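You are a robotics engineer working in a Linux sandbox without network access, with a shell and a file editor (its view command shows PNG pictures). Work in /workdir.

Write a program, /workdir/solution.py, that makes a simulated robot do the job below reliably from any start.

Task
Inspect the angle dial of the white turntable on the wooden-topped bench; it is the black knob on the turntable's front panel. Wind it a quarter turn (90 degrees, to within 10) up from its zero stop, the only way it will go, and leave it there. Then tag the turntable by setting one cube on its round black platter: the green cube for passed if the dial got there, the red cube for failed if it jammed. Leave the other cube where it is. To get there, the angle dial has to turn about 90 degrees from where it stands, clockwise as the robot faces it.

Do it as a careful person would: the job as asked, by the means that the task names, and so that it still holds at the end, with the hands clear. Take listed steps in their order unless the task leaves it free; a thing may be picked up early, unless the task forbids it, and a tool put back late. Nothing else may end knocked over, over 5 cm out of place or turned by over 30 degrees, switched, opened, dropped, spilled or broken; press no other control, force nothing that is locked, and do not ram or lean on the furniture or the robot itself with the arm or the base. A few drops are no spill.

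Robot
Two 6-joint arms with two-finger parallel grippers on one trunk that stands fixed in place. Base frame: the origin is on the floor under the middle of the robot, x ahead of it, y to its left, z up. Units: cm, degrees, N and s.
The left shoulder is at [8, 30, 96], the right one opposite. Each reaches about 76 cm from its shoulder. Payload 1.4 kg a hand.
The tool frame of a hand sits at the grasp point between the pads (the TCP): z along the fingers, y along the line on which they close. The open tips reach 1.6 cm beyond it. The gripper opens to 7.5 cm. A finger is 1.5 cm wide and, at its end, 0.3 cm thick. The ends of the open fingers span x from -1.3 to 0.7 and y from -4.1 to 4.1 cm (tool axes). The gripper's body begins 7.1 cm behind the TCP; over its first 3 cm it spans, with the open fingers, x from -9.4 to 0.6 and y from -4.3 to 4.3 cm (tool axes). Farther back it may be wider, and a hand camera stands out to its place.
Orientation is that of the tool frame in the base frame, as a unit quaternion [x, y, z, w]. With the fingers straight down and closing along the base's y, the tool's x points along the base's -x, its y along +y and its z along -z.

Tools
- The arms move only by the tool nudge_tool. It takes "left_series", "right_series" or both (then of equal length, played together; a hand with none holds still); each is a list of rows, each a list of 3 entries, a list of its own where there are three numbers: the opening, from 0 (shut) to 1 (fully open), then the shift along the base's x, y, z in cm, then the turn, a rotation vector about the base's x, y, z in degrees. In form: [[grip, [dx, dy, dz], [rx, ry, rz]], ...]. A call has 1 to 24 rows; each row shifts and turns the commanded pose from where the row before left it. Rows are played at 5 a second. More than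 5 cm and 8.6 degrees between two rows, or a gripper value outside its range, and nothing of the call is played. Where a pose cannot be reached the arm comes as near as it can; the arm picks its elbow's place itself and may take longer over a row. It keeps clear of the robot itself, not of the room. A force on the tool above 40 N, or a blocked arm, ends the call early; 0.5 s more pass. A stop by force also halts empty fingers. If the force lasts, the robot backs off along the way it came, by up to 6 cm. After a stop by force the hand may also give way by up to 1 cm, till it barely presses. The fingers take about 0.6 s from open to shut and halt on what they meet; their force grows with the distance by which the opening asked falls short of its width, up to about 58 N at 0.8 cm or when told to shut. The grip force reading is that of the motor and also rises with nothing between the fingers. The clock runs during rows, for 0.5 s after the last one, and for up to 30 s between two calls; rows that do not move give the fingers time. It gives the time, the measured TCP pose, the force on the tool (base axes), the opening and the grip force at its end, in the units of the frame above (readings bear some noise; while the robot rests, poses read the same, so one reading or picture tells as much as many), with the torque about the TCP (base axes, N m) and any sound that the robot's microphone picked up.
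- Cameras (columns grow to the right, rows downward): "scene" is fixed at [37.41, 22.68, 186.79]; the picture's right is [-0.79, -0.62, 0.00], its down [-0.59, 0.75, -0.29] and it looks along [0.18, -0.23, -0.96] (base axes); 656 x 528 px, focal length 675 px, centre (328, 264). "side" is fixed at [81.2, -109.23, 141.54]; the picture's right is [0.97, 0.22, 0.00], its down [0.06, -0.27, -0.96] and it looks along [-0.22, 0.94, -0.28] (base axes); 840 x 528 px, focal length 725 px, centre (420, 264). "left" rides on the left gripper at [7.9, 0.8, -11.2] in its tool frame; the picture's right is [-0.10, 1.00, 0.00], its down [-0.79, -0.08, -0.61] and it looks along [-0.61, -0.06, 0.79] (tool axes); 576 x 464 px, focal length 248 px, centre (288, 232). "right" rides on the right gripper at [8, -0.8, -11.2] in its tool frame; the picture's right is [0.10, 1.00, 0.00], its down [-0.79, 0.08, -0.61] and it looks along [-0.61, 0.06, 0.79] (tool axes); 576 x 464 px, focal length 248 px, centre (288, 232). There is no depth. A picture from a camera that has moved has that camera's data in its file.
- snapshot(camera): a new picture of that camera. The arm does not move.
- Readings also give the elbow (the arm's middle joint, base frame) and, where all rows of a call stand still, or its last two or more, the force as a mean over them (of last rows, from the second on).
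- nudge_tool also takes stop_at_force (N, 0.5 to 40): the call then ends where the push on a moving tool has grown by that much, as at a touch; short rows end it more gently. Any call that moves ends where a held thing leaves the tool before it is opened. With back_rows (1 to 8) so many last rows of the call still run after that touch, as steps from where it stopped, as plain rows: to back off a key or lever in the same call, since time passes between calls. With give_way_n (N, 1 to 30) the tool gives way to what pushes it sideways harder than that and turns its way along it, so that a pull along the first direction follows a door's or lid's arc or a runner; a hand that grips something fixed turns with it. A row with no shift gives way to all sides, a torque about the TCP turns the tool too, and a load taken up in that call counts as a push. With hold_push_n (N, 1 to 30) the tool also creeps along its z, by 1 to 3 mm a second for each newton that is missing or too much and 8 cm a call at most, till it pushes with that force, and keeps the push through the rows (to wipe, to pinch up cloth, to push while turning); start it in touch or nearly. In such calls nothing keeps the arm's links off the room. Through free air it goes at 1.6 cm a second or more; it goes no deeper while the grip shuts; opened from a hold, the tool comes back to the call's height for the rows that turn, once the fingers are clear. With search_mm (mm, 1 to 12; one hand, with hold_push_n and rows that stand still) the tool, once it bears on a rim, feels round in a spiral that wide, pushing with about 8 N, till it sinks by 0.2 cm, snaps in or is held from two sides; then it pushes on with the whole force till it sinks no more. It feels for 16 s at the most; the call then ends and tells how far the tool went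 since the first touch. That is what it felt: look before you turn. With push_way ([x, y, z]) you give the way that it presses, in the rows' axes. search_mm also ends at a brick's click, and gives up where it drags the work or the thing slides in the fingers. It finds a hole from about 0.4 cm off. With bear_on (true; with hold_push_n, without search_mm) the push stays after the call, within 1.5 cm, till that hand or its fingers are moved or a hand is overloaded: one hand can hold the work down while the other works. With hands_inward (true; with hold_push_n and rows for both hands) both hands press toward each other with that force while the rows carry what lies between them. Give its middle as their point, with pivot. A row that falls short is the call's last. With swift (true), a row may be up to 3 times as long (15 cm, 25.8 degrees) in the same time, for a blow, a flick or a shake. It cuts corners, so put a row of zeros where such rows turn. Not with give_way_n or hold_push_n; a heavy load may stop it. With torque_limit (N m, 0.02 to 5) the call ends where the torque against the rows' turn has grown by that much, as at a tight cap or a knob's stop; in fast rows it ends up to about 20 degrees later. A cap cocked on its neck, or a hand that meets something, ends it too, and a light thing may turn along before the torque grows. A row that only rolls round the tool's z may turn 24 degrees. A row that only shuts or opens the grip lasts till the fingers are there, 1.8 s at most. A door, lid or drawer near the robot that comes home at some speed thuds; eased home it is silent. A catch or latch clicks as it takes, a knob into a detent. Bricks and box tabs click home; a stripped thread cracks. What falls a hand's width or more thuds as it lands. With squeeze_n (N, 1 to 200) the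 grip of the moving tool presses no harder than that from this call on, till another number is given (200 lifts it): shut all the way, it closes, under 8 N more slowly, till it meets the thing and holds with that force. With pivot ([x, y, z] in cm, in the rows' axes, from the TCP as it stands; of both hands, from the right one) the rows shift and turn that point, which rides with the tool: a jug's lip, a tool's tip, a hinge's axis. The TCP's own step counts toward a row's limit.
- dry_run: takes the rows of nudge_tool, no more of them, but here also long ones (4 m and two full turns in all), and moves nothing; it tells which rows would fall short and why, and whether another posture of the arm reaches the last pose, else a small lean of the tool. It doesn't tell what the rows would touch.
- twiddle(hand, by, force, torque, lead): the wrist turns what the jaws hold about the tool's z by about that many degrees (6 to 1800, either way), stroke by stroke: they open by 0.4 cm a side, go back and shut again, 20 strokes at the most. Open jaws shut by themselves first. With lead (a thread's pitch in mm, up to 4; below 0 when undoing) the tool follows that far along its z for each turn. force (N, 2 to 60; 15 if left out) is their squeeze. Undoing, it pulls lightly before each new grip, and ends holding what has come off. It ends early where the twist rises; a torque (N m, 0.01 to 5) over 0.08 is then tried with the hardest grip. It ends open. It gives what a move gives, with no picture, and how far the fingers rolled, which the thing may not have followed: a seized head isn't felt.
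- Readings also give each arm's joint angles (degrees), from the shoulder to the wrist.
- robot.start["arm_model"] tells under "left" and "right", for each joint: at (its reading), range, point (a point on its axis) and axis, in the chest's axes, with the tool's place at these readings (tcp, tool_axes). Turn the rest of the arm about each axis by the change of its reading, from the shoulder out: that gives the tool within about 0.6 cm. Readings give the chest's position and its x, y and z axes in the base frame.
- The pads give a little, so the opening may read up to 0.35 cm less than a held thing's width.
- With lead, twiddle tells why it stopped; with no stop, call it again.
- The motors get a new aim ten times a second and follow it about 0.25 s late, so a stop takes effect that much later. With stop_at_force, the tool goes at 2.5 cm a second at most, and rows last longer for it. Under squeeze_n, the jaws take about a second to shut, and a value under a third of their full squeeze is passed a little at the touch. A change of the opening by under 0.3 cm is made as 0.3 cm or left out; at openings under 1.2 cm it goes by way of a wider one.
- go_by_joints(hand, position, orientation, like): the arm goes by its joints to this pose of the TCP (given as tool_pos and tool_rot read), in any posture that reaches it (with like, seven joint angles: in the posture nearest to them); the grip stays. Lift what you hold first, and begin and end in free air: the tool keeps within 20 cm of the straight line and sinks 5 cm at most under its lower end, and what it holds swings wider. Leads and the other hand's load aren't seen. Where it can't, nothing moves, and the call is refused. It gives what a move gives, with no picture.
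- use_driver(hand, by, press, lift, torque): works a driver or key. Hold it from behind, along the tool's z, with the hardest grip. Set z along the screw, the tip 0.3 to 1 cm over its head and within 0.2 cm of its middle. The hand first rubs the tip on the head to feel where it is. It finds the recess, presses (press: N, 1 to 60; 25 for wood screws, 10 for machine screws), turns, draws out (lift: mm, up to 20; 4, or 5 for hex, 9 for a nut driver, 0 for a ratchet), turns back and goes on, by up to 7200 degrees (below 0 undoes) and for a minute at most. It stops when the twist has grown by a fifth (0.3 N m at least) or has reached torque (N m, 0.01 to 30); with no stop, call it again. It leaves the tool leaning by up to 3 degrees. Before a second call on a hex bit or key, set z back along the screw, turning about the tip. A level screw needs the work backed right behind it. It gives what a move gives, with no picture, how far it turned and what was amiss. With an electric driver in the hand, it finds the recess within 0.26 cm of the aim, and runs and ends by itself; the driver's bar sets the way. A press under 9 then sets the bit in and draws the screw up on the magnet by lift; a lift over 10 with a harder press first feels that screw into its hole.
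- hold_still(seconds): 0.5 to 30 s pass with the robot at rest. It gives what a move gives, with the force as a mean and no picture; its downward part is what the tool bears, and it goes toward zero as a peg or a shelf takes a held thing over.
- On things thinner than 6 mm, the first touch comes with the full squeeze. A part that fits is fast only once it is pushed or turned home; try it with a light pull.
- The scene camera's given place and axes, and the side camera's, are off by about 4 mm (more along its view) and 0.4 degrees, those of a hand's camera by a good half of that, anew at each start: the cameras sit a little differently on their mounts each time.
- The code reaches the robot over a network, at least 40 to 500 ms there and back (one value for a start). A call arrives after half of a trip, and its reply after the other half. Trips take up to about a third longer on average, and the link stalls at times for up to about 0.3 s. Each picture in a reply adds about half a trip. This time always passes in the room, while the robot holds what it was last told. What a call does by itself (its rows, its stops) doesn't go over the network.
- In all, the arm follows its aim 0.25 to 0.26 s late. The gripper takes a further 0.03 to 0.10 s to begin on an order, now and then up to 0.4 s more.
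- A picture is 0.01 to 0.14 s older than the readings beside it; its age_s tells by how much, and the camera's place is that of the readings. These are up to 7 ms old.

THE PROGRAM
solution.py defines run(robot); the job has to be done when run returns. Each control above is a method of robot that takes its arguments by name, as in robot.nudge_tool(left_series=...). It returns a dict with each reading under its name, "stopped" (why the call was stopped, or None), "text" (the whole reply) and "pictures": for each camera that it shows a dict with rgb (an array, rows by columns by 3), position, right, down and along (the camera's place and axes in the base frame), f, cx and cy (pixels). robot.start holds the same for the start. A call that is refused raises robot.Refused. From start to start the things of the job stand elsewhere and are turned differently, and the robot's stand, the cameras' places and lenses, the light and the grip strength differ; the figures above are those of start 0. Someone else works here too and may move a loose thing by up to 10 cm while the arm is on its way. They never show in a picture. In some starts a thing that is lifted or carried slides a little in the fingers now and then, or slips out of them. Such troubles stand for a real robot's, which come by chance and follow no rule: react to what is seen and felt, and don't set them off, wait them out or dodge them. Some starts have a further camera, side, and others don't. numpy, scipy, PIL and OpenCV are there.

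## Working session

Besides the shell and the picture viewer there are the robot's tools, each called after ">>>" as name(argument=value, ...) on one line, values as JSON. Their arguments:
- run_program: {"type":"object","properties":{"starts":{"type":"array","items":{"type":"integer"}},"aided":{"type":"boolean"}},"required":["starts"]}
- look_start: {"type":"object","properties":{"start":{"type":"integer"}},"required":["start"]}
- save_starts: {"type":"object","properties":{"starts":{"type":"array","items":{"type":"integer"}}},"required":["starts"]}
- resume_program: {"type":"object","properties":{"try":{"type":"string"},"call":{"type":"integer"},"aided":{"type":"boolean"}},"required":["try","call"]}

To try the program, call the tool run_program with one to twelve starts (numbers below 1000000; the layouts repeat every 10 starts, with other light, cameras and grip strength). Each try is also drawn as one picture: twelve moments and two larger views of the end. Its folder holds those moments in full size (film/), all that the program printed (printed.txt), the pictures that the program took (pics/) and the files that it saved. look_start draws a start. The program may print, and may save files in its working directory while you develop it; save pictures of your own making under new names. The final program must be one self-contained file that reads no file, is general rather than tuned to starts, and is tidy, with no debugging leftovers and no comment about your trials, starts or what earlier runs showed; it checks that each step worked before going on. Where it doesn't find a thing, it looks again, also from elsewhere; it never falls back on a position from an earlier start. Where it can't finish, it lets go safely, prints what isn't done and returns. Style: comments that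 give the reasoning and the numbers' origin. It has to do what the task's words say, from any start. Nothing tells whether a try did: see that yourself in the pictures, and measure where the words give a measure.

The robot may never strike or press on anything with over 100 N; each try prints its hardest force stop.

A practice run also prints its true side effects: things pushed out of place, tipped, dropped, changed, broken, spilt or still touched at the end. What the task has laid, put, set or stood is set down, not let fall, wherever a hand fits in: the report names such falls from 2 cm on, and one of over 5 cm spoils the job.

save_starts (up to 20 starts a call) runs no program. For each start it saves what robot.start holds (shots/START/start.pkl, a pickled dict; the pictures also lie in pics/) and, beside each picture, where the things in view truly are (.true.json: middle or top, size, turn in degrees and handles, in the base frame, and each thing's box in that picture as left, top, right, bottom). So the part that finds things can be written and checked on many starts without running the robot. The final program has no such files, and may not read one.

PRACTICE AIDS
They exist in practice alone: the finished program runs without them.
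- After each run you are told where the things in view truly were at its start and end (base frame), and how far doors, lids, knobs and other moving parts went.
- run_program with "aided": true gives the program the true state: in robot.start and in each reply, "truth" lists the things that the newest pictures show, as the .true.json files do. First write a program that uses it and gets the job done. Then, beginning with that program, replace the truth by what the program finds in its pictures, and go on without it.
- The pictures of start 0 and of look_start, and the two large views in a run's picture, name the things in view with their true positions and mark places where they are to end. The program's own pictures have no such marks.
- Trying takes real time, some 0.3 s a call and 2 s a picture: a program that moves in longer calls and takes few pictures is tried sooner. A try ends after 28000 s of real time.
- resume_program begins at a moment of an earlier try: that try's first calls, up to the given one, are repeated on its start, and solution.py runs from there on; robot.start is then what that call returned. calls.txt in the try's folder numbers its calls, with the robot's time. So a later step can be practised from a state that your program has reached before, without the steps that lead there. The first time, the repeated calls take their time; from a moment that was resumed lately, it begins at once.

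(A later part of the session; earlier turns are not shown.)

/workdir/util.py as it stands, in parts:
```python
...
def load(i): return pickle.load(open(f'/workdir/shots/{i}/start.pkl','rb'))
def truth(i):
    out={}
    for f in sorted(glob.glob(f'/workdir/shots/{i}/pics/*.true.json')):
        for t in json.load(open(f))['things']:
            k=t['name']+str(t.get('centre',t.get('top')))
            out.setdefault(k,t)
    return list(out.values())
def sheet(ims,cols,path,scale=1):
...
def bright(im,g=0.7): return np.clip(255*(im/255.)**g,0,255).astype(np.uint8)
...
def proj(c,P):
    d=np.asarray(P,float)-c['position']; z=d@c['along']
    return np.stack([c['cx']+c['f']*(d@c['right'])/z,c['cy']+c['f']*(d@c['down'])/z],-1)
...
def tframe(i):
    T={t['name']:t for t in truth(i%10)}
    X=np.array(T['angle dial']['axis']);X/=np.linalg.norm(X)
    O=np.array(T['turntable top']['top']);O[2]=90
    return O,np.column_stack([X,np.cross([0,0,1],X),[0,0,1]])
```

```bash
cd /workdir; cat > dev/m0_head.py <<'E'
"""Inspect the turntable's angle dial, then tag the turntable with a cube.

Units are cm, degrees, N and s.
"""
import itertools

import cv2
import numpy as np
from scipy import ndimage
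from scipy.optimize import least_squares
from scipy.spatial.transform import Rotation

# The turntable, measured in rectified pictures. Its frame has the origin on the bench top
# under the platter's axis, x from the front panel to the back, y to the left and z up.
PLATTER_RADIUS, PLATTER_TOP = 11.0, 8.3
HOUSING = ((-13.6, 11.5), (-12.5, 12.5), (0.0, 6.8))
PANEL_X = -13.6
PANEL = ((-11.8, 11.8), (0.9, 6.3))            # the blue field: y and z
DISPLAY = ((-4.82, 2.65), (2.25, 4.62))        # the black window in it
KNOB = np.array([-15.2, 7.8, 3.1])             # middle of the knob's head
KNOB_RADIUS, KNOB_FACE_X = 1.38, -15.65
BUTTON = np.array([-13.8, -8.7, 3.8])
EDGE_X = -20.0                                 # it is screwed down this far behind the bench's edge
CUBE = 5.0

UP = np.array([0.0, 0.0, 1.0])


class Trouble(Exception):
    """A step that did not work out."""


# ---------------------------------------------------------------- geometry

def turn(vector):
    """Rotation matrix of a rotation vector in degrees."""
    return Rotation.from_rotvec(vector, degrees=True).as_matrix()


def turn_between(start, end):
    """Rotation vector, in degrees, that takes one set of axes to another."""
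    return Rotation.from_matrix(end @ start.T).as_rotvec(degrees=True)


def heading(vector):
    return float(np.degrees(np.arctan2(vector[1], vector[0])))


def wrap(angle, period=360.0):
    return (angle + period / 2) % period - period / 2


def length(vector):
    return np.linalg.norm(vector, axis=-1)


def unit(vector):
    return vector / (length(vector)[..., None] + 1e-12)


class Pose:
    """A frame: its origin p and its axes, the columns of R."""

    def __init__(self, p=(0, 0, 0), R=np.eye(3)):
        self.p, self.R = np.array(p, float), np.array(R, float)

    def __matmul__(self, other):
        return Pose(self.p + self.R @ other.p, self.R @ other.R)

    def inverse(self):
        return Pose(-self.R.T @ self.p, self.R.T)

    def out(self, points):
        """Points of this frame, given in the frame that it stands in."""
        return np.asarray(points, float) @ self.R.T + self.p

    def into(self, points):
        return (np.asarray(points, float) - self.p) @ self.R

    def shifted(self, shift):
        return Pose(self.p + shift, self.R)

    def nudged(self, step):
        """Shifted by step[:3] and turned about its own origin by step[3:]."""
        return Pose(self.p + step[:3], turn(step[3:]) @ self.R)

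    def step_to(self, other):
        return np.r_[other.p - self.p, turn_between(self.R, other.R)]


def upright(p, yaw):
    return Pose(p, turn(yaw * UP))


def hand_axes(yaw, pitch):
    """Tool axes for level jaws whose fingers point along yaw and dip by pitch."""
    return turn(yaw * UP) @ turn([0, 90.0 + pitch, 0])
E
cat > dev/m1_vision.py <<'E'


# ---------------------------------------------------------------- pictures

class View:
    """A picture with its camera. The pose's axes are the picture's right, down and along."""

    def __init__(self, picture):
        self.rgb = np.asarray(picture["rgb"], np.float32)
        axes = np.column_stack([picture[k] for k in ("right", "down", "along")])
        self.pose = Pose(picture["position"], Rotation.from_matrix(axes).as_matrix())
        self.f = picture["f"]
        self.centre = np.array([picture["cx"], picture["cy"]]) - 0.5   # as an array index
        self.shape = self.rgb.shape[:2]
        self.grey = self.rgb.mean(axis=2)
        # Ratios of colours hardly change with light and shade; the 6 calms the grain in black.
        self.logs = np.log(cv2.GaussianBlur(self.rgb, (0, 0), 0.8) + 6.0)

    def project(self, points, pose=None):
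        local = (pose or self.pose).into(points)
        return self.centre + self.f * local[..., :2] / np.maximum(local[..., 2:], 0.5)

    def ray(self, pixel):
        return self.pose.R @ unit(np.r_[(np.asarray(pixel) - self.centre) / self.f, 1.0])

    def at_height(self, pixel, z):
        ray = self.ray(pixel)
        return self.pose.p + ray * (z - self.pose.p[2]) / ray[2]

    def holds(self, pixels, border=1.0):
        return np.all((pixels >= border) & (pixels <= np.array(self.shape[::-1]) - 1 - border), axis=-1)

    def outline(self, points, pose=None):
        """Mask of the convex body with these corners."""
        pixels = np.clip(self.project(points, pose), -4000, 4000)
        mask = np.zeros(self.shape, np.uint8)
        cv2.fillConvexPoly(mask, cv2.convexHull(np.int32(np.round(pixels * 16))), 1, shift=4)
        return mask > 0

    def colour(self, name):
        """How strongly each pixel has this colour, as the log of a ratio of channels."""
        red, green, blue = self.logs.transpose(2, 0, 1)
        return {"red": red - np.maximum(green, blue), "green": green - np.maximum(red, blue),
                "blue": blue - red}[name]


def sample(image, pixels, order=1):
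    return ndimage.map_coordinates(image, [pixels[..., 1], pixels[..., 0]], order=order, mode="nearest")


def find_edges(view, image, pose, points, tangents, outward, reach, least):
    """Seek, across each model edge, the steepest rise of the image in the outward direction.

    Gives the pixels found, the edges' normals in the picture, and which rise by at least `least`.
    """
    pixels = view.project(points, pose)
    normals = unit(view.project(points + 0.01 * tangents, pose) - pixels)[:, ::-1] * [1, -1]
    normals *= np.sign(np.sum((view.project(points + 0.01 * outward, pose) - pixels) * normals, axis=1))[:, None]
    offsets = np.arange(-reach - 1.0, reach + 1.01, 0.25)
    probes = pixels[:, None] + offsets[None, :, None] * normals[:, None]
    sideways = normals[:, None, ::-1] * [1, -1]
    profile = sum(sample(image, probes + k * sideways) for k in (-1, 0, 1)) / 3
    rise = ndimage.gaussian_filter1d(profile[:, 8:] - profile[:, :-8], 2.0, axis=1)   # over 2 pixels
    best = rise.argmax(axis=1)
    found = pixels + offsets[4:-4][best][:, None] * normals
    good = (rise.max(axis=1) > least) & (best > 0) & (best < rise.shape[1] - 1) & view.holds(found, 2)
    return found, normals, good


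def fit_edges(view, pose_of, guess, spread, edges_of, reaches):
    """Move the camera until the model's edges lie on the picture's.

    pose_of(x) is the camera in the model's frame, and x stays near the guess within `spread`.
    edges_of(pose) lists (image, least rise, points, tangents, outward directions).
    Gives x and, for each entry of that list, the share of its points that lie on an edge.
    """
    x = guess = np.array(guess, float)
    for reach in reaches:
        pose = pose_of(x)
        groups = edges_of(pose)
        hits = [find_edges(view, image, pose, *edge, reach, least) for image, least, *edge in groups]
        found, normals, good = (np.concatenate(part) for part in zip(*hits))
        points = np.concatenate([group[2] for group in groups])
        if good.sum() < 12:
            return x, np.zeros(len(groups))

        def misses(x):
            return np.sum((view.project(points, pose_of(x)) - found) * normals, axis=1)

        # Cauchy weights let hidden or mistaken edge points drop out.
        scale = 0.3 + 0.1 * reach
        for _ in range(4):
            weight = good / np.sqrt(1 + (misses(x) / scale) ** 2)
            x = least_squares(lambda x: np.r_[weight * misses(x), (x - guess) / spread], x, max_nfev=4).x
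    on_edge = np.split(good & (abs(misses(x)) < 1.2), np.cumsum([len(group[2]) for group in groups])[:-1])
    return x, np.array([part.mean() if len(part) else 0.0 for part in on_edge])


def circle(centre, radius, first, second, count):
    """Points, tangents and outward directions of a circle in the plane of two axes."""
    angles = np.linspace(0, 2 * np.pi, count, endpoint=False)[:, None]
    outward = np.cos(angles) * first + np.sin(angles) * second
    return centre + radius * outward, np.cos(angles) * second - np.sin(angles) * first, outward


def plan_grid(frame, xs, ys, z):
    x, y = np.meshgrid(xs, ys, indexing="ij")
    return frame.out(np.stack([x, y, np.full_like(x, z)], axis=-1))


# ---------------------------------------------------------------- the turntable from afar

def find_turntable(view, work_height):
    """The turntable's frame from a picture taken from above, or None."""
    # On any level plane the platter shows as a dark circle with a light surround. Its size there
    # tells its height: radii of 9 to 13 cm cover about 17 cm above and below the plane.
    cell = 0.5
    xs, ys = np.arange(-40.0, 120.0, cell), np.arange(-110.0, 110.0, cell)
    grid = plan_grid(Pose(), xs, ys, work_height)
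    pixels = view.project(grid)
    shade = view.logs.mean(axis=2)
    plan = np.where(view.holds(pixels), sample(shade, pixels), np.nan)
    ring = circle(0, 1, np.array([1, 0]), np.array([0, 1]), 36)[2]
    best = (0.0, None, None)
    for radius in np.arange(9.0, 13.1, 0.5):
        score = 0
        for way in ring:
            outside, inside = (np.roll(plan, -np.rint(way * r / cell).astype(int), (0, 1))
                               for r in (radius + 0.8, radius - 1.4))
            score = score + np.nan_to_num(np.clip(outside - inside, -0.8, 0.8)) / len(ring)
        peak = np.unravel_index(score.argmax(), score.shape)
        if score[peak] > best[0]:
            best = (score[peak], grid[peak], radius)
    score, middle, radius = best
    if score < 0.35:
        return None
    middle = view.pose.p + (middle - view.pose.p) * PLATTER_RADIUS / radius
    rim = circle(np.zeros(3), PLATTER_RADIUS, *np.eye(3)[:2], 120)
    middle, share = fit_edges(view, lambda x: view.pose.shifted(-x), middle, 10.0,
                              lambda pose: [(view.grey, 8.0, *rim)], (6, 3, 2))
    if share[0] < 0.45:
        return None

    # The housing's edges run two ways, at right angles: the commonest edge direction around the
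    # platter gives the yaw but for quarter turns, and the dark knob tells the front.
    steps = np.arange(-19.0, 19.0, 0.15)
    around = plan_grid(Pose(middle - PLATTER_TOP * UP), steps, steps, HOUSING[2][1])
    pixels = view.project(around)
    dx, dy = (ndimage.gaussian_filter(sample(shade, pixels), 1.5, order=o) for o in ((1, 0), (0, 1)))
    clear = view.holds(pixels, 6) & (length(around[..., :2] - middle[:2]) > PLATTER_RADIUS + 1.8)
    votes = np.histogram(np.degrees(np.arctan2(dy, dx))[clear] % 90, 360, (0, 90),
                         weights=np.minimum(np.hypot(dx, dy), 0.08)[clear] ** 2)[0]
    yaw = (ndimage.gaussian_filter1d(votes, 6, mode="wrap").argmax() + 0.5) / 4
    head = circle(KNOB, 0.7, *np.eye(3)[1:], 8)[0]
    frames = [upright(middle - PLATTER_TOP * UP, yaw + k * 90) for k in range(4)]
    frames = [frame for frame in frames if frame.R[:, 0] @ middle > 0]     # the robot is at its front
    return min(frames, key=lambda frame: sample(shade, view.project(frame.out(head))).mean())


# ---------------------------------------------------------------- cubes

CORNERS = np.array(list(itertools.product((-0.5, 0.5), repeat=3)))
# The cubes' paint has about 1.7 (green) and 3 (red) times as much of its own colour as of any
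# other; the wood, the reddest thing besides, has up to 1.4. The limits lie about half way.
PAINT = {"green": 0.17, "red": 0.58}


def cube_edges(image, camera):
    """The outline of a cube for a camera in the cube's frame, in the form that fit_edges takes."""
    half = CUBE / 2
    along = np.linspace(-0.8, 0.8, 14)[:, None] * half
    faces = [sign * axis for axis in np.eye(3) for sign in (1, -1)]
    points, tangents, outward = [], [], []
    for seen, hidden in itertools.product(faces, faces):
        if seen @ hidden == 0 and camera.p @ seen > half >= camera.p @ hidden:
            tangent, middle = np.cross(seen, hidden), (seen + hidden) * half
            points.append(middle + along * tangent)
            tangents.append(np.tile(tangent, (len(along), 1)))
            outward.append(np.tile(seen + hidden, (len(along), 1)))
    return [(image, 0.08, *map(np.concatenate, (points, tangents, outward)))]


def patches(mask, least):
    count, labels, stats, centres = cv2.connectedComponentsWithStats(mask.astype(np.uint8))
    return [(labels == k, centres[k]) for k in range(1, count) if stats[k, cv2.CC_STAT_AREA] >= least]


def overlap(a, b):
    return (a & b).sum() / max((a | b).sum(), 1)


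def support_height(table, point):
    """Height of what a cube with its middle over this point stands on."""
    x, y, _ = table.into(point)
    if np.hypot(x, y) < PLATTER_RADIUS:
        return table.p[2] + PLATTER_TOP
    if HOUSING[0][0] < x < HOUSING[0][1] and HOUSING[1][0] < y < HOUSING[1][1]:
        return table.p[2] + HOUSING[2][1]
    return table.p[2]


def find_cube(view, table, colour):
    """The pose of the cube of this colour, standing flat on the bench or the turntable, or None."""
    paint = view.colour(colour)
    best = (0.72, None)          # other things of these colours match a cube's outline worse than this
    for patch, pixel in patches(paint > PAINT[colour], 60):
        for level in table.p[2] + np.array([0.0, HOUSING[2][1], PLATTER_TOP]):
            middle = view.at_height(pixel, level + CUBE / 2)
            size = patch.sum() * (length(middle - view.pose.p) / view.f / CUBE) ** 2
            if (abs(support_height(table, middle) - level) > 0.1 or not 0.5 < size < 3.0
                    or table.into(middle)[0] < EDGE_X - 1 or (middle - view.pose.p) @ view.ray(pixel) < 0):
                continue
            yaw = max(range(0, 90, 6),
                      key=lambda yaw: overlap(patch, view.outline(upright(middle, yaw).out(CORNERS * CUBE))))

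            def cube_at(x):
                return upright([x[0], x[1], middle[2]], x[2])

            x, share = fit_edges(view, lambda x: cube_at(x).inverse() @ view.pose, [*middle[:2], yaw],
                                 np.array([3.0, 3.0, 20.0]), lambda pose: cube_edges(-paint, pose), (4, 3, 2))
            match = overlap(patch, view.outline(cube_at(x).out(CORNERS * CUBE)))
            if match > best[0] and share[0] > 0.5:
                best = (match, cube_at(x))
    return best[1]
E
cat > dev/t_scene.py <<'E'
import sys,time; sys.path.insert(0,'/workdir')
from util import load,truth,tframe,json
exec(open('/workdir/dev/m0_head.py').read()+open('/workdir/dev/m1_vision.py').read())
np.set_printoptions(precision=2,suppress=True)
for i in map(int,sys.argv[1:]) if len(sys.argv)>1 else range(60):
    s=load(i); v=View(s['pictures']['scene']); t0=time.time()
    T=find_turntable(v,96.); t1=time.time(); O,R=tframe(i)
    if T is None: print(i,'NO TABLE'); continue
    cubes=[t for t in truth(i%10) if t['name']=='cube']; cubes.sort(key=lambda t:-(np.array(t['centre'])-O)@R[:,1])
    line=f"{i} {'side' in s['pictures']} T {T.p-O} {wrap(heading(T.R[:,0])-heading(R[:,0])):.1f}"
    for col,t in zip(('green','red'),cubes):
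        c=find_cube(v,T,col)
        if c is None: line+=f' | {col} NONE'; continue
        m=overlap(v.colour(col)>PAINT[col],v.outline(c.out(CORNERS*CUBE)))
        line+=f" | {(T.into(c.p)-(t['centre']-O)@R)[:2]} {wrap(heading(c.R[:,0])-t['yaw'],90):.1f} {m:.2f}"
    print(line,f'{t1-t0:.1f} {time.time()-t1:.1f}')
E
python3 dev/t_scene.py
```

```text
0 True T [ 1.52 -0.08 -0.73] 0.9 | [-0.07 -0.24] 5.3 0.72 | [-0.27 -0.26] 6.2 0.87 0.2 0.1
1 True T [-0.87 -0.62 -1.33] -0.1 | [-0.04 -0.41] 5.1 0.78 | red NONE 0.2 0.1
2 True T [ 0.64  0.67 -1.48] 0.1 | [-0.15 -0.17] 2.5 0.83 | [-0.24 -0.23] -3.2 0.76 0.2 0.1
3 True T [ 0.31  0.02 -1.43] 0.4 | [-0.41 -0.13] -6.3 0.79 | [-0.52 -0.22] -4.0 0.87 0.2 0.1
4 True T [-0.4   0.12 -1.84] -0.4 | [-0.04 -0.37] 6.9 0.80 | [-0.13 -0.41] -2.4 0.68 0.2 0.1
5 True T [ 0.81  0.06 -1.51] -0.4 | [-0.14 -0.21] 6.1 0.77 | [-0.01 -0.39] -5.4 0.80 0.2 0.1
6 True T [ 0.53 -0.46 -1.11] -0.1 | [-0.09 -0.29] -3.5 0.88 | [-0.18 -0.49] 3.0 0.75 0.2 0.1
7 True T [-0.18  0.31 -0.68] 0.9 | [-0.26 -0.13] -1.4 0.86 | [-0.56 -0.15] -4.4 0.46 0.2 0.1
8 True T [ 0.95  0.51 -1.14] -0.4 | [ 0.01 -0.26] 0.2 0.79 | [-0.07 -0.29] 0.7 0.82 0.2 0.1
9 True T [ 0.17 -0.12 -0.28] 0.6 | [-0.33 -0.13] 5.8 0.79 | [-0.49 -0.2 ] -3.3 0.86 0.2 0.1
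10 True T [ 0.55  0.19 -1.9 ] 0.1 | [-0.05 -0.24] 3.0 0.83 | [-0.08 -0.55] -0.0 0.92 0.2 0.1
11 True T [-0.17 -0.67 -1.06] 0.4 | [-0.3  -0.14] -11.4 0.73 | red NONE 0.2 0.0
12 True T [ 0.15 -0.73 -1.06] 0.6 | [-0.26 -0.22] -5.5 0.82 | [-0.43 -0.46] -3.4 0.51 0.2 0.1
13 True T [ 0.56  0.12 -0.31] 0.6 | [-0.35 -0.12] -5.4 0.80 | [-0.51 -0.17] -4.5 0.81 0.2 0.1
14 True T [-0.38  0.53 -1.54] 0.4 | [-0.16 -0.14] 1.2 0.90 | [-0.39 -0.26] -0.1 0.91 0.2 0.1
15 True T [ 0.41 -0.79 -1.24] -0.6 | [-0.11 -0.24] 5.8 0.82 | [-0.07 -0.38] -3.6 0.80 0.2 0.1
16 True T [-0.32 -0.88 -1.67] -0.6 | [ 0.7  -0.53] 0.4 0.83 | red NONE 0.2 0.0
17 True T [-0.02  0.5  -0.31] 0.6 | [-0.21 -0.16] 0.6 0.86 | [-0.33 -0.22] -0.3 0.79 0.2 0.1
18 True T [ 0.89  0.58 -1.13] 0.4 | [-0.18 -0.21] -2.5 0.81 | [-0.25 -0.36] -0.8 0.84 0.2 0.1
19 True T [ 1.09  0.01 -0.79] 0.4 | [-0.11 -0.25] 3.2 0.80 | [-0.36 -0.27] -3.9 0.53 0.2 0.1
20 True T [ 1.11  0.74 -0.29] 0.9 | [-0.41 -0.03] -5.8 0.81 | [-0.63 -0.11] -5.0 0.81 0.2 0.1
21 True T [-0.53 -1.38 -1.89] -0.1 | [-0.05 -0.36] -11.2 0.77 | red NONE 0.2 0.0
22 True T [ 0.14 -0.49 -1.55] 0.1 | [ 0.01 -0.25] 0.6 0.83 | [-0.14 -0.41] -2.7 0.61 0.2 0.1
23 True T [ 0.69  0.59 -1.25] -0.4 | [-0.2  -0.22] -4.0 0.85 | [-0.26 -0.32] -0.8 0.78 0.2 0.1
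24 True T [ 0.73  0.67 -1.45] 0.4 | [-0.11 -0.19] -5.3 0.82 | [-0.14 -0.28] 0.5 0.92 0.2 0.1
25 True T [-0.8  -0.13 -2.14] 0.6 | [-0.39 -0.21] 5.0 0.83 | [-0.46 -0.33] -3.5 0.73 0.2 0.1
26 True T [ 0.53 -0.04 -1.42] -0.6 | [-0.   -0.28] -6.8 0.83 | [ 0.01 -0.49] 5.6 0.84 0.2 0.1
27 True T [ 0.96 -0.62 -1.16] 0.1 | [-0.15 -0.3 ] -10.4 0.76 | [-0.28 -0.42] 4.7 0.86 0.2 0.1
28 True T [ 1.03  0.01 -0.48] -0.1 | [-0.13 -0.62] 0.5 0.76 | [-0.03 -0.41] -1.2 0.85 0.2 0.1
29 True T [ 0.54 -0.11 -1.22] 0.1 | [-0.18 -0.25] 5.0 0.85 | [-0.2  -0.38] -3.7 0.77 0.2 0.1
30 True T [ 1.19  0.58 -1.37] -0.4 | [-0.14 -0.17] -4.1 0.84 | [-0.18 -0.33] -5.0 0.82 0.2 0.1
31 True T [0.81 0.98 5.09] -0.6 | green NONE | red NONE 0.2 0.1
32 True T [ 0.23 -0.29 -1.4 ] -0.4 | [-0.19 -0.17] -5.4 0.81 | [-0.28 -0.31] 3.2 0.85 0.2 0.1
33 True T [ 0.61  0.65 -0.63] 0.4 | [-0.4  -0.13] -7.7 0.73 | [-0.6  -0.25] 0.1 0.77 0.2 0.1
34 True T [ 0.18  0.57 -0.73] -0.1 | [-0.12 -0.2 ] -5.4 0.81 | [-0.15 -0.31] 1.9 0.54 0.2 0.1
35 True T [-0.09 -0.64 -1.03] 0.4 | [-0.11 -0.26] 2.5 0.81 | [-0.41 -0.36] 2.0 0.74 0.2 0.1
36 True T [ 0.2   0.46 -0.73] -0.1 | [-0.06 -0.23] -7.8 0.81 | [-0.09 -0.43] 3.1 0.46 0.2 0.1
37 True T [-0.12 -0.47 -1.56] 0.6 | [-0.48 -0.18] -5.9 0.80 | [-0.66 -0.39] 2.5 0.86 0.2 0.1
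38 True T [ 0.02  0.47 -1.77] 0.4 | [-0.07 -0.32] 0.3 0.80 | [-0.21 -0.53] -1.0 0.49 0.2 0.1
39 True T [-0.   -0.33 -0.29] 0.1 | [-0.19 -0.38] -5.0 0.76 | [-0.42 -0.46] 6.5 0.87 0.2 0.1
40 True T [ 1.08  0.65 -1.09] 0.4 | [-0.25 -0.01] -5.7 0.73 | [-0.34 -0.22] -3.4 0.49 0.2 0.1
41 True T [ 0.19 -1.14 -0.38] -0.1 | [-0.02 -0.37] 8.0 0.85 | red NONE 0.2 0.1
42 True T [ 0.05  1.2  -1.01] 0.1 | [-0.16 -0.15] -6.2 0.79 | [-0.25 -0.24] 5.0 0.84 0.2 0.1
43 True T [ 0.21 -0.83 -0.35] 0.1 | [-0.23 -0.16] -5.8 0.79 | [-0.32 -0.29] -1.6 0.73 0.2 0.1
44 True T [ 1.2   0.29 -1.79] 0.1 | [-0.2  -0.18] 4.5 0.81 | [-0.32 -0.19] -1.1 0.82 0.2 0.1
45 True T [ 0.74 -0.95  0.08] -0.6 | [ 0.07 -0.23] 3.4 0.82 | [ 0.1  -0.33] -0.8 0.79 0.2 0.1
46 True T [ 1.3  -0.72 -1.1 ] -0.4 | [ 0.13 -0.37] -3.4 0.84 | [-0.04 -0.62] 4.7 0.75 0.2 0.1
47 True T [ 0.66 -0.8  -0.49] -0.1 | [-0.06 -0.18] 0.1 0.83 | [-0.3  -0.27] -3.5 0.81 0.2 0.1
48 True T [ 0.76  0.16 -0.73] 0.1 | [-0.34 -0.07] -6.9 0.82 | [-0.42 -0.17] 3.8 0.85 0.2 0.1
49 True T [ 0.48 -0.04 -0.26] -0.1 | [-0.02 -0.35] 1.9 0.86 | [-0.09 -0.56] 2.0 0.57 0.2 0.1
50 True T [ 0.26 -0.07 -1.32] -0.1 | [-0.08 -0.72] -1.7 0.79 | [-0.46 -0.27] -1.3 0.81 0.2 0.1
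51 True T [ 1.07 -0.77 -1.56] 0.1 | [-0.09 -0.22] -6.5 0.82 | red NONE 0.2 0.0
52 True T [ 1.09  0.38 -1.47] -0.4 | [ 0.07 -0.23] -0.5 0.82 | [-0.06 -0.32] -2.5 0.47 0.2 0.1
53 True T [ 1.02  0.58 -0.91] 0.6 | [-0.12 -0.16] -3.9 0.81 | [-0.37 -0.26] -4.1 0.85 0.2 0.1
54 True T [ 0.75  0.44 -0.44] 0.1 | [-0.2  -0.11] 4.4 0.85 | [-0.33 -0.1 ] -4.0 0.49 0.2 0.1
55 True T [ 0.04 -0.14 -1.58] -0.6 | [-0.16 -0.23] 7.0 0.80 | [-0.1 -0.4] -5.2 0.77 0.2 0.1
56 True T [-0.14  1.56  2.48] 0.1 | green NONE | [0.21 0.45] 5.8 0.60 0.2 0.1
57 True T [ 0.06  0.45 -1.84] 0.1 | [-0.08 -0.26] -0.2 0.83 | [-0.34 -0.37] -7.1 0.47 0.2 0.1
58 True T [ 0.66 -0.11 -1.63] 0.1 | [-0.2  -0.22] -10.9 0.73 | [-0.31 -0.31] 4.9 0.86 0.2 0.1
59 True T [ 0.72 -0.03 -0.84] -0.4 | [-0.04 -0.29] -4.1 0.84 | [-0.01 -0.45] 6.6 0.85 0.2 0.1
```

```bash
cd /workdir; cat > dev/t2.py <<'E'
import sys,time; sys.path.insert(0,'/workdir')
from util import load,truth,tframe,json,sheet,bright
exec(open('/workdir/dev/m0_head.py').read()+open('/workdir/dev/m1_vision.py').read())
sheet([load(i)['pictures']['scene']['rgb'] for i in (31,56,16)],3,'v/a.png',0.8)
ims=[]
for i,col in ((0,'green'),(58,'green'),(7,'red'),(36,'red')):
    v=View(load(i)['pictures']['scene']);T=find_turntable(v,96.);c=find_cube(v,T,col)
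    u=np.int32(v.project(c.p));sl=np.s_[u[1]-32:u[1]+32,u[0]-32:u[0]+32]
    a=cv2.resize(bright(v.rgb[sl]),None,fx=5,fy=5,interpolation=cv2.INTER_NEAREST)
    for p in v.project(c.out(CORNERS*5)): cv2.circle(a,tuple(np.int32((p-u+32.5)*5)),2,(255,255,0),-1)
    b=cv2.resize(np.uint8(np.clip(v.colour(col)[sl]*160+60,0,255)),None,fx=5,fy=5,interpolation=cv2.INTER_NEAREST)
    ims+=[a,np.dstack([b]*3)]
sheet(ims,4,'v/b.png')
E
python3 dev/t2.py
```

```text
(no output)
```

View /workdir/v/a.png

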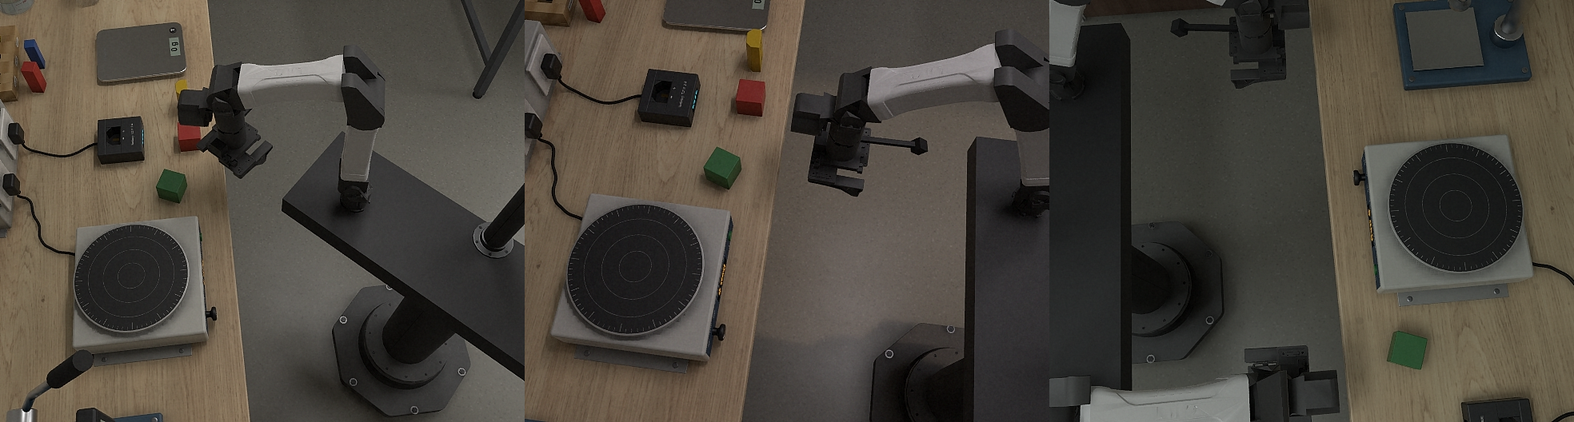

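View /workdir/v/b.png

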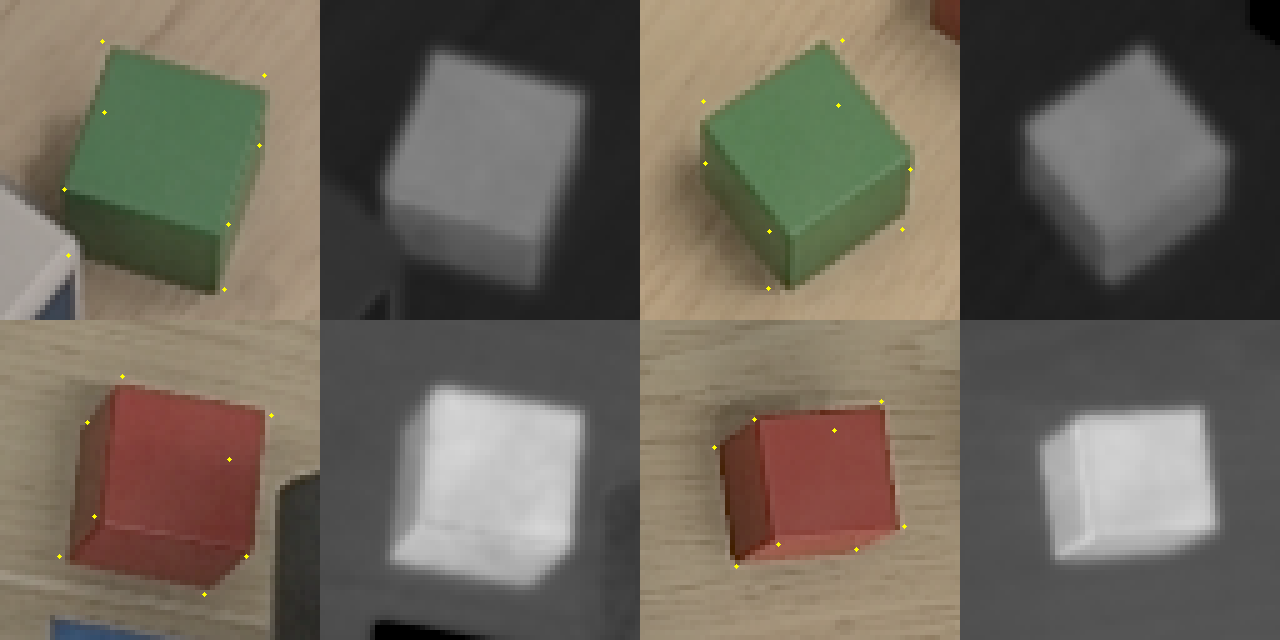

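```bash
cd /workdir; python3 - <<'E'
import re
s=open('dev/m1_vision.py').read()
s=s.replace('''    def colour(self, name):
        """How strongly each pixel has this colour, as the log of a ratio of channels."""
        red, green, blue = self.logs.transpose(2, 0, 1)
        return {"red": red - np.maximum(green, blue), "green": green - np.maximum(red, blue),
                "blue": blue - red}[name]
''','''    def colour(self, name):
        """An image that is above 0 on this paint, and linear in the channels so that edges stay put.

        The cubes have about 1.7 (green) and 3 (red) times as much of their own colour as of any
        other, the panel 1.6 times as much blue as red. The wood, the reddest thing besides, has
        up to 1.4. The factors lie in between, and the 3 keeps the grain of black things out.
        """
        red, green, blue = cv2.GaussianBlur(self.rgb, (0, 0), 0.7).transpose(2, 0, 1)
        return {"red": red - 1.7 * green, "green": green - 1.15 * np.maximum(red, blue),
                "blue": blue - 1.25 * red}[name] - 3.0
''')
s=s.replace('''# The cubes' paint has about 1.7 (green) and 3 (red) times as much of its own colour as of any
# other; the wood, the reddest thing besides, has up to 1.4. The limits lie about half way.
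PAINT = {"green": 0.17, "red": 0.58}
''','')
s=s.replace("paint > PAINT[colour]","paint > 0").replace("(image, 0.08, *map","(image, 4.0, *map")
s=s.replace('''        scale = 0.3 + 0.1 * reach
        for _ in range(4):
''','''        for scale in np.array([1.0, 0.6, 0.35, 0.25]) * reach:
''')
s=s.replace('''    middle, share = fit_edges(view, lambda x: view.pose.shifted(-x), middle, 10.0,
                              lambda pose: [(view.grey, 8.0, *rim)], (6, 3, 2))''','''    middle, share = fit_edges(view, lambda x: view.pose.shifted(-x), middle, 10.0,
                              lambda pose: [(np.exp(shade), 8.0, *rim)], (6, 4, 3, 2))''')
open('dev/m1_vision.py','w').write(s)
s=open('dev/m0_head.py').read()
s=s.replace("11.0, 8.3","10.9, 8.3")
open('dev/m0_head.py','w').write(s)
E
sed -i 's/v.colour(col)>PAINT\[col\]/v.colour(col)>0/' dev/t_scene.py; python3 dev/t_scene.py | cut -d' ' -f1,4- | awk 'NR%3==2 || /NONE/ || NR==57'
```

```text
0 [1.19 0.05 0.06] 0.9 | green NONE | [-0.14  0.04] 4.0 0.87 0.2 0.1
1 [-0.87 -0.54 -0.45] -0.4 | [ 0.16 -0.27] 1.6 0.76 | red NONE 0.2 0.1
4 [-0.77  0.05 -0.71] -0.1 | [-0.07 -0.1 ] 2.6 0.80 | [-0.14 -0.2 ] -1.6 0.70 0.2 0.1
7 [-0.6   0.21  0.11] 0.9 | [-0.31  0.07] -0.8 0.84 | [-0.42  0.1 ] -1.7 0.47 0.2 0.1
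10 [ 0.34 -0.04 -1.06] 0.4 | [-0.05 -0.03] 1.6 0.82 | [-0.08 -0.2 ] -0.2 0.93 0.2 0.1
11 [-0.31 -0.31 -0.12] 0.4 | [-0.22  0.01] -3.3 0.72 | red NONE 0.2 0.0
13 [ 0.07 -0.05  0.49] 0.6 | [-0.24  0.06] -3.3 0.78 | [-0.33  0.08] -3.1 0.81 0.2 0.1
16 [-0.56 -1.08 -0.85] -0.4 | [ 0.18 -0.19] 0.6 0.86 | red NONE 0.2 0.0
19 [ 0.68 -0.03  0.01] 0.4 | [-0.17  0.04] 1.9 0.79 | [-0.23  0.02] -0.7 0.54 0.2 0.1
21 [-0.66 -1.05 -1.  ] -0.1 | [-0.01 -0.24] -4.3 0.76 | red NONE 0.2 0.0
22 [-0.24 -0.52 -0.73] 0.1 | [-0.04 -0.08] 0.3 0.83 | [-0.04 -0.17] -0.8 0.64 0.2 0.1
25 [-0.68 -0.04 -1.32] 0.1 | [-0.11 -0.13] 1.7 0.79 | [-0.06 -0.2 ] -1.2 0.74 0.2 0.1
28 [ 0.94 -0.08  0.29] -0.1 | [-0.01 -0.23] 0.9 0.77 | [ 0.09 -0.13] -0.7 0.89 0.2 0.1
31 [0.99 1.71 6.39] 89.4 | green NONE | red NONE 0.2 0.0
34 [-0.02  0.77  0.06] -0.1 | [-0.05  0.01] -2.5 0.78 | [-0.03 -0.02] 1.3 0.54 0.2 0.1
37 [-0.49 -0.48 -0.78] 0.6 | [-0.35 -0.  ] -2.8 0.79 | [-0.48 -0.08] 0.9 0.88 0.2 0.1
40 [0.58 0.58 0.07] 0.6 | [-0.19  0.13] -1.5 0.71 | [-0.33  0.13] -1.8 0.49 0.2 0.1
41 [ 0.29 -0.74  0.47] -0.1 | [ 0.01 -0.14] 2.2 0.84 | red NONE 0.2 0.1
43 [-0.17 -0.91  0.49] 0.1 | [-0.13 -0.  ] -2.2 0.78 | [-0.17 -0.02] -0.7 0.76 0.2 0.1
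46 [ 0.89 -0.75 -0.3 ] -0.4 | [ 0.05 -0.13] -2.2 0.83 | [ 0.1  -0.24] 0.5 0.76 0.2 0.1
49 [ 0.16 -0.1   0.53] 0.1 | [-0.12 -0.1 ] 1.1 0.83 | [-0.14 -0.17] 0.5 0.58 0.2 0.1
51 [ 0.91 -0.57 -0.58] 0.1 | [-0.03 -0.04] -3.0 0.81 | red NONE 0.2 0.0
52 [ 0.72  0.36 -0.67] -0.4 | [ 0.01 -0.06] -1.0 0.82 | [ 0.04 -0.09] -0.5 0.47 0.2 0.1
55 [-0.37  0.19 -0.72] -0.9 | [-0.03 -0.12] 2.2 0.78 | [ 0.18 -0.21] -2.6 0.80 0.2 0.1
56 [-0.59  1.92  3.58] -90.1 | [31.83 12.52] 12.8 0.72 | [49.8  25.71] 5.8 0.60 0.2 0.1
58 [ 0.37 -0.01 -0.83] 0.1 | [-0.13  0.03] -2.4 0.71 | [-0.19  0.  ] 2.5 0.87 0.2 0.1
```

```bash
cd /workdir; cat > dev/t2.py <<'E'
import sys,time; sys.path.insert(0,'/workdir')
from util import load,truth,tframe,json,sheet,bright
exec(open('/workdir/dev/m0_head.py').read()+open('/workdir/dev/m1_vision.py').read())
ims=[]
def show(v,P,pts,h,k):
    u=np.int32(v.project(P));sl=np.s_[u[1]-h:u[1]+h,u[0]-h:u[0]+h]
    a=cv2.resize(bright(v.rgb[sl]),None,fx=k,fy=k,interpolation=cv2.INTER_CUBIC)
    for p in v.project(pts): cv2.circle(a,tuple(np.int32((p-u+h+.5)*k)),1,(255,255,0),-1)
    return a
for i in (31,56):
    v=View(load(i)['pictures']['scene']);T=find_turntable(v,96.);c=T.out([0,0,8.3])
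    ims.append(show(v,c,circle(c,10.9,*np.eye(3)[:2],60)[0],105,2))
for i,col in ((40,'green'),(58,'green')):
    v=View(load(i)['pictures']['scene']);T=find_turntable(v,96.);c=find_cube(v,T,col)
    ims.append(show(v,c.p,c.out(cube_edges(None,c.inverse()@v.pose)[0][2]),35,6))
sheet(ims,4,'v/b.png')
E
python3 dev/t2.py
```

```text
(no output)
```

View /workdir/v/b.png

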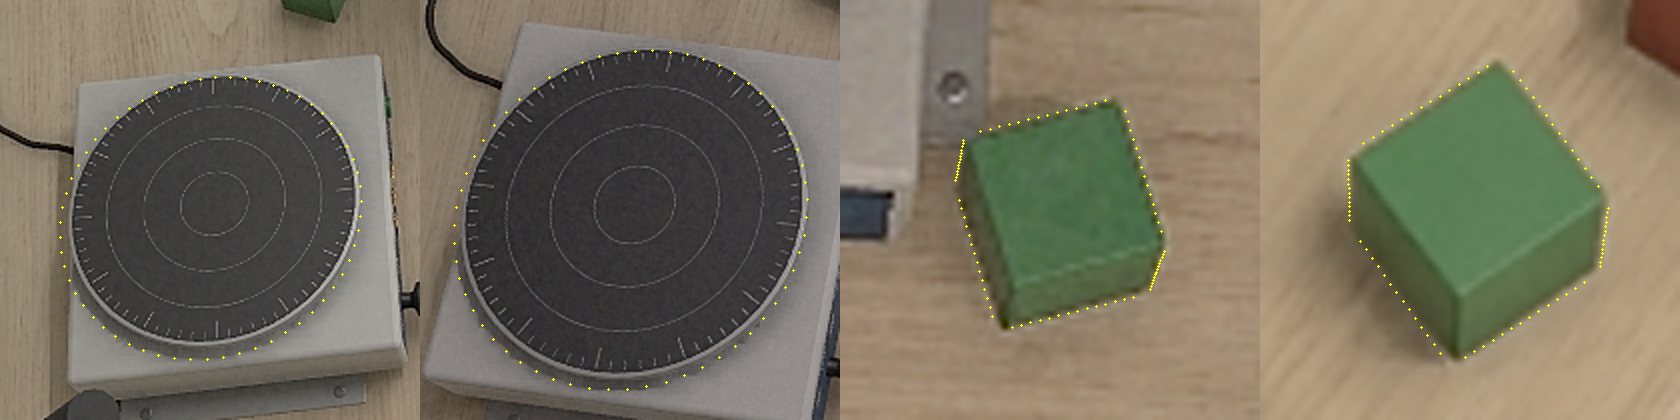

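```bash
cd /workdir; python3 - <<'E'
s=open('dev/m1_vision.py').read()
s=s.replace("for r in (radius + 0.8, radius - 1.4))","for r in (radius + 0.5, radius - 0.7))")
s=s.replace('''    middle, share = fit_edges(view, lambda x: view.pose.shifted(-x), middle, 10.0,
                              lambda pose: [(np.exp(shade), 8.0, *rim)], (6, 4, 3, 2))''','''    # Capping the brightness keeps the edge of the platter's shadow from passing for its rim.
    black = np.median(view.grey[view.outline(middle + 0.9 * rim[0])])
    capped = np.minimum(cv2.medianBlur(view.grey, 3), 2.0 * black)
    middle, share = fit_edges(view, lambda x: view.pose.shifted(-x), middle, 10.0,
                              lambda pose: [(capped, 0.2 * black, *rim)], (7, 4, 3, 2))''')
s=s.replace('''    along = np.linspace(-0.8, 0.8, 14)[:, None] * half
''','')
s=s.replace('''            tangent, middle = np.cross(seen, hidden), (seen + hidden) * half
''','''            tangent, middle = np.cross(seen, hidden), (seen + hidden) * (half - 0.07)   # rounded edges
            count = 1 + int(16 * length(np.cross(tangent, unit(camera.p - middle))))
            along = ((np.arange(count)[:, None] + 0.5) / count - 0.5) * 0.84 * CUBE
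''')
s=s.replace('''def overlap(a, b):
    return (a & b).sum() / max((a | b).sum(), 1)
''','''def share_of(part, whole):
    return (part & whole).sum() / max(whole.sum(), 1)
''')
a=s.index("def find_cube(")
s=s[:a]+'''def find_cube(view, table, colour):
    """The pose of the cube of this colour, standing flat on the bench or the turntable, or None."""
    paint = view.colour(colour)
    best = (0.0, None)
    for patch, pixel in patches(paint > 0, 60):
        for level in table.p[2] + np.array([0.0, HOUSING[2][1], PLATTER_TOP]):
            middle = view.at_height(pixel, level + CUBE / 2)
            size = patch.sum() * (length(middle - view.pose.p) / view.f / CUBE) ** 2
            if (abs(support_height(table, middle) - level) > 0.1 or not 0.4 < size < 3.0
                    or table.into(middle)[0] < EDGE_X - 1 or (middle - view.pose.p) @ view.ray(pixel) < 0):
                continue
            for yaw in (0, 30, 60):
                # The height is left a little free, so that the outline's size does not bend the yaw.
                x, share = fit_edges(view, lambda x: upright(x[:3], x[3]).inverse() @ view.pose, [*middle, yaw],
                                     np.array([3.0, 3.0, 1.0, 30.0]), lambda pose: cube_edges(-paint, pose),
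                                     (7, 4, 3, 2))
                outline = view.outline(upright(x[:3], x[3]).out(CORNERS * CUBE))
                # Shaded faces may miss the colour, but none of it may lie outside the outline.
                if (share[0] > max(best[0], 0.6) and share_of(outline, patch) > 0.93
                        and share_of(patch, outline) > 0.5 and abs(x[2] - middle[2]) < 5):
                    best = (share[0], upright(view.at_height(view.project(x[:3]), middle[2]), x[3]))
    return best[1]
'''
open('dev/m1_vision.py','w').write(s)
E
cat > dev/t_scene.py <<'E'
import sys,time; sys.path.insert(0,'/workdir')
from util import load,truth,tframe,json
exec(open('/workdir/dev/m0_head.py').read()+open('/workdir/dev/m1_vision.py').read())
np.set_printoptions(precision=2,suppress=True)
E=[];C={'green':[],'red':[]}
for i in map(int,sys.argv[1:]) if len(sys.argv)>1 else range(60):
    s=load(i); v=View(s['pictures']['scene']); t0=time.time()
    T=find_turntable(v,96.); t1=time.time(); O,R=tframe(i)
    if T is None: print(i,'NO TABLE'); continue
    E.append([*(T.p-O),wrap(heading(T.R[:,0])-heading(R[:,0]))])
    cubes=[t for t in truth(i%10) if t['name']=='cube']; cubes.sort(key=lambda t:-(np.array(t['centre'])-O)@R[:,1])
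    for col,t in zip(('green','red'),cubes):
        c=find_cube(v,T,col)
        if c is None: print(i,col,'NONE'); continue
        C[col].append([*(T.into(c.p)-(t['centre']-O)@R)[:2],wrap(heading(c.R[:,0])-t['yaw'],90)])
        if abs(C[col][-1][2])>3 or length(np.array(C[col][-1][:2]))>.5: print(i,col,np.array(C[col][-1]))
print('time',time.time()-t1)
for A in (E,C['green'],C['red']):
    A=np.array(A);print(len(A),A.mean(0),A.std(0),abs(A).max(0))
E
python3 dev/t_scene.py
```

```text
4 red [-0.14 -0.52 -0.11]
7 red [-0.54 -0.14  0.26]
11 red NONE
12 red [-0.46 -0.4   0.17]
13 red [-0.48 -0.23 -0.01]
16 red NONE
20 red [-0.63 -0.18  0.15]
21 red NONE
33 red [-0.49 -0.09 -0.36]
37 green [-0.46 -0.22 -0.54]
37 red [-0.61 -0.29 -0.03]
38 red [-0.32 -0.38  0.46]
39 red [-0.41 -0.4   0.13]
46 red [-0.01 -0.52 -0.35]
51 red NONE
53 red [-0.39 -0.41  0.08]
57 green [-0.41 -0.32  0.3 ]
57 red [-0.54 -0.44  0.15]
time 0.19469928741455078
60 [ 0.33 -0.03 -0.76  0.08] [0.52 0.55 0.54 0.41] [1.4  1.25 2.14 0.88]
60 [-0.17 -0.17 -0.21] [0.13 0.09 0.46] [0.46 0.44 1.43]
56 [-0.22 -0.23 -0.14] [0.19 0.12 0.33] [0.63 0.52 0.87]
```

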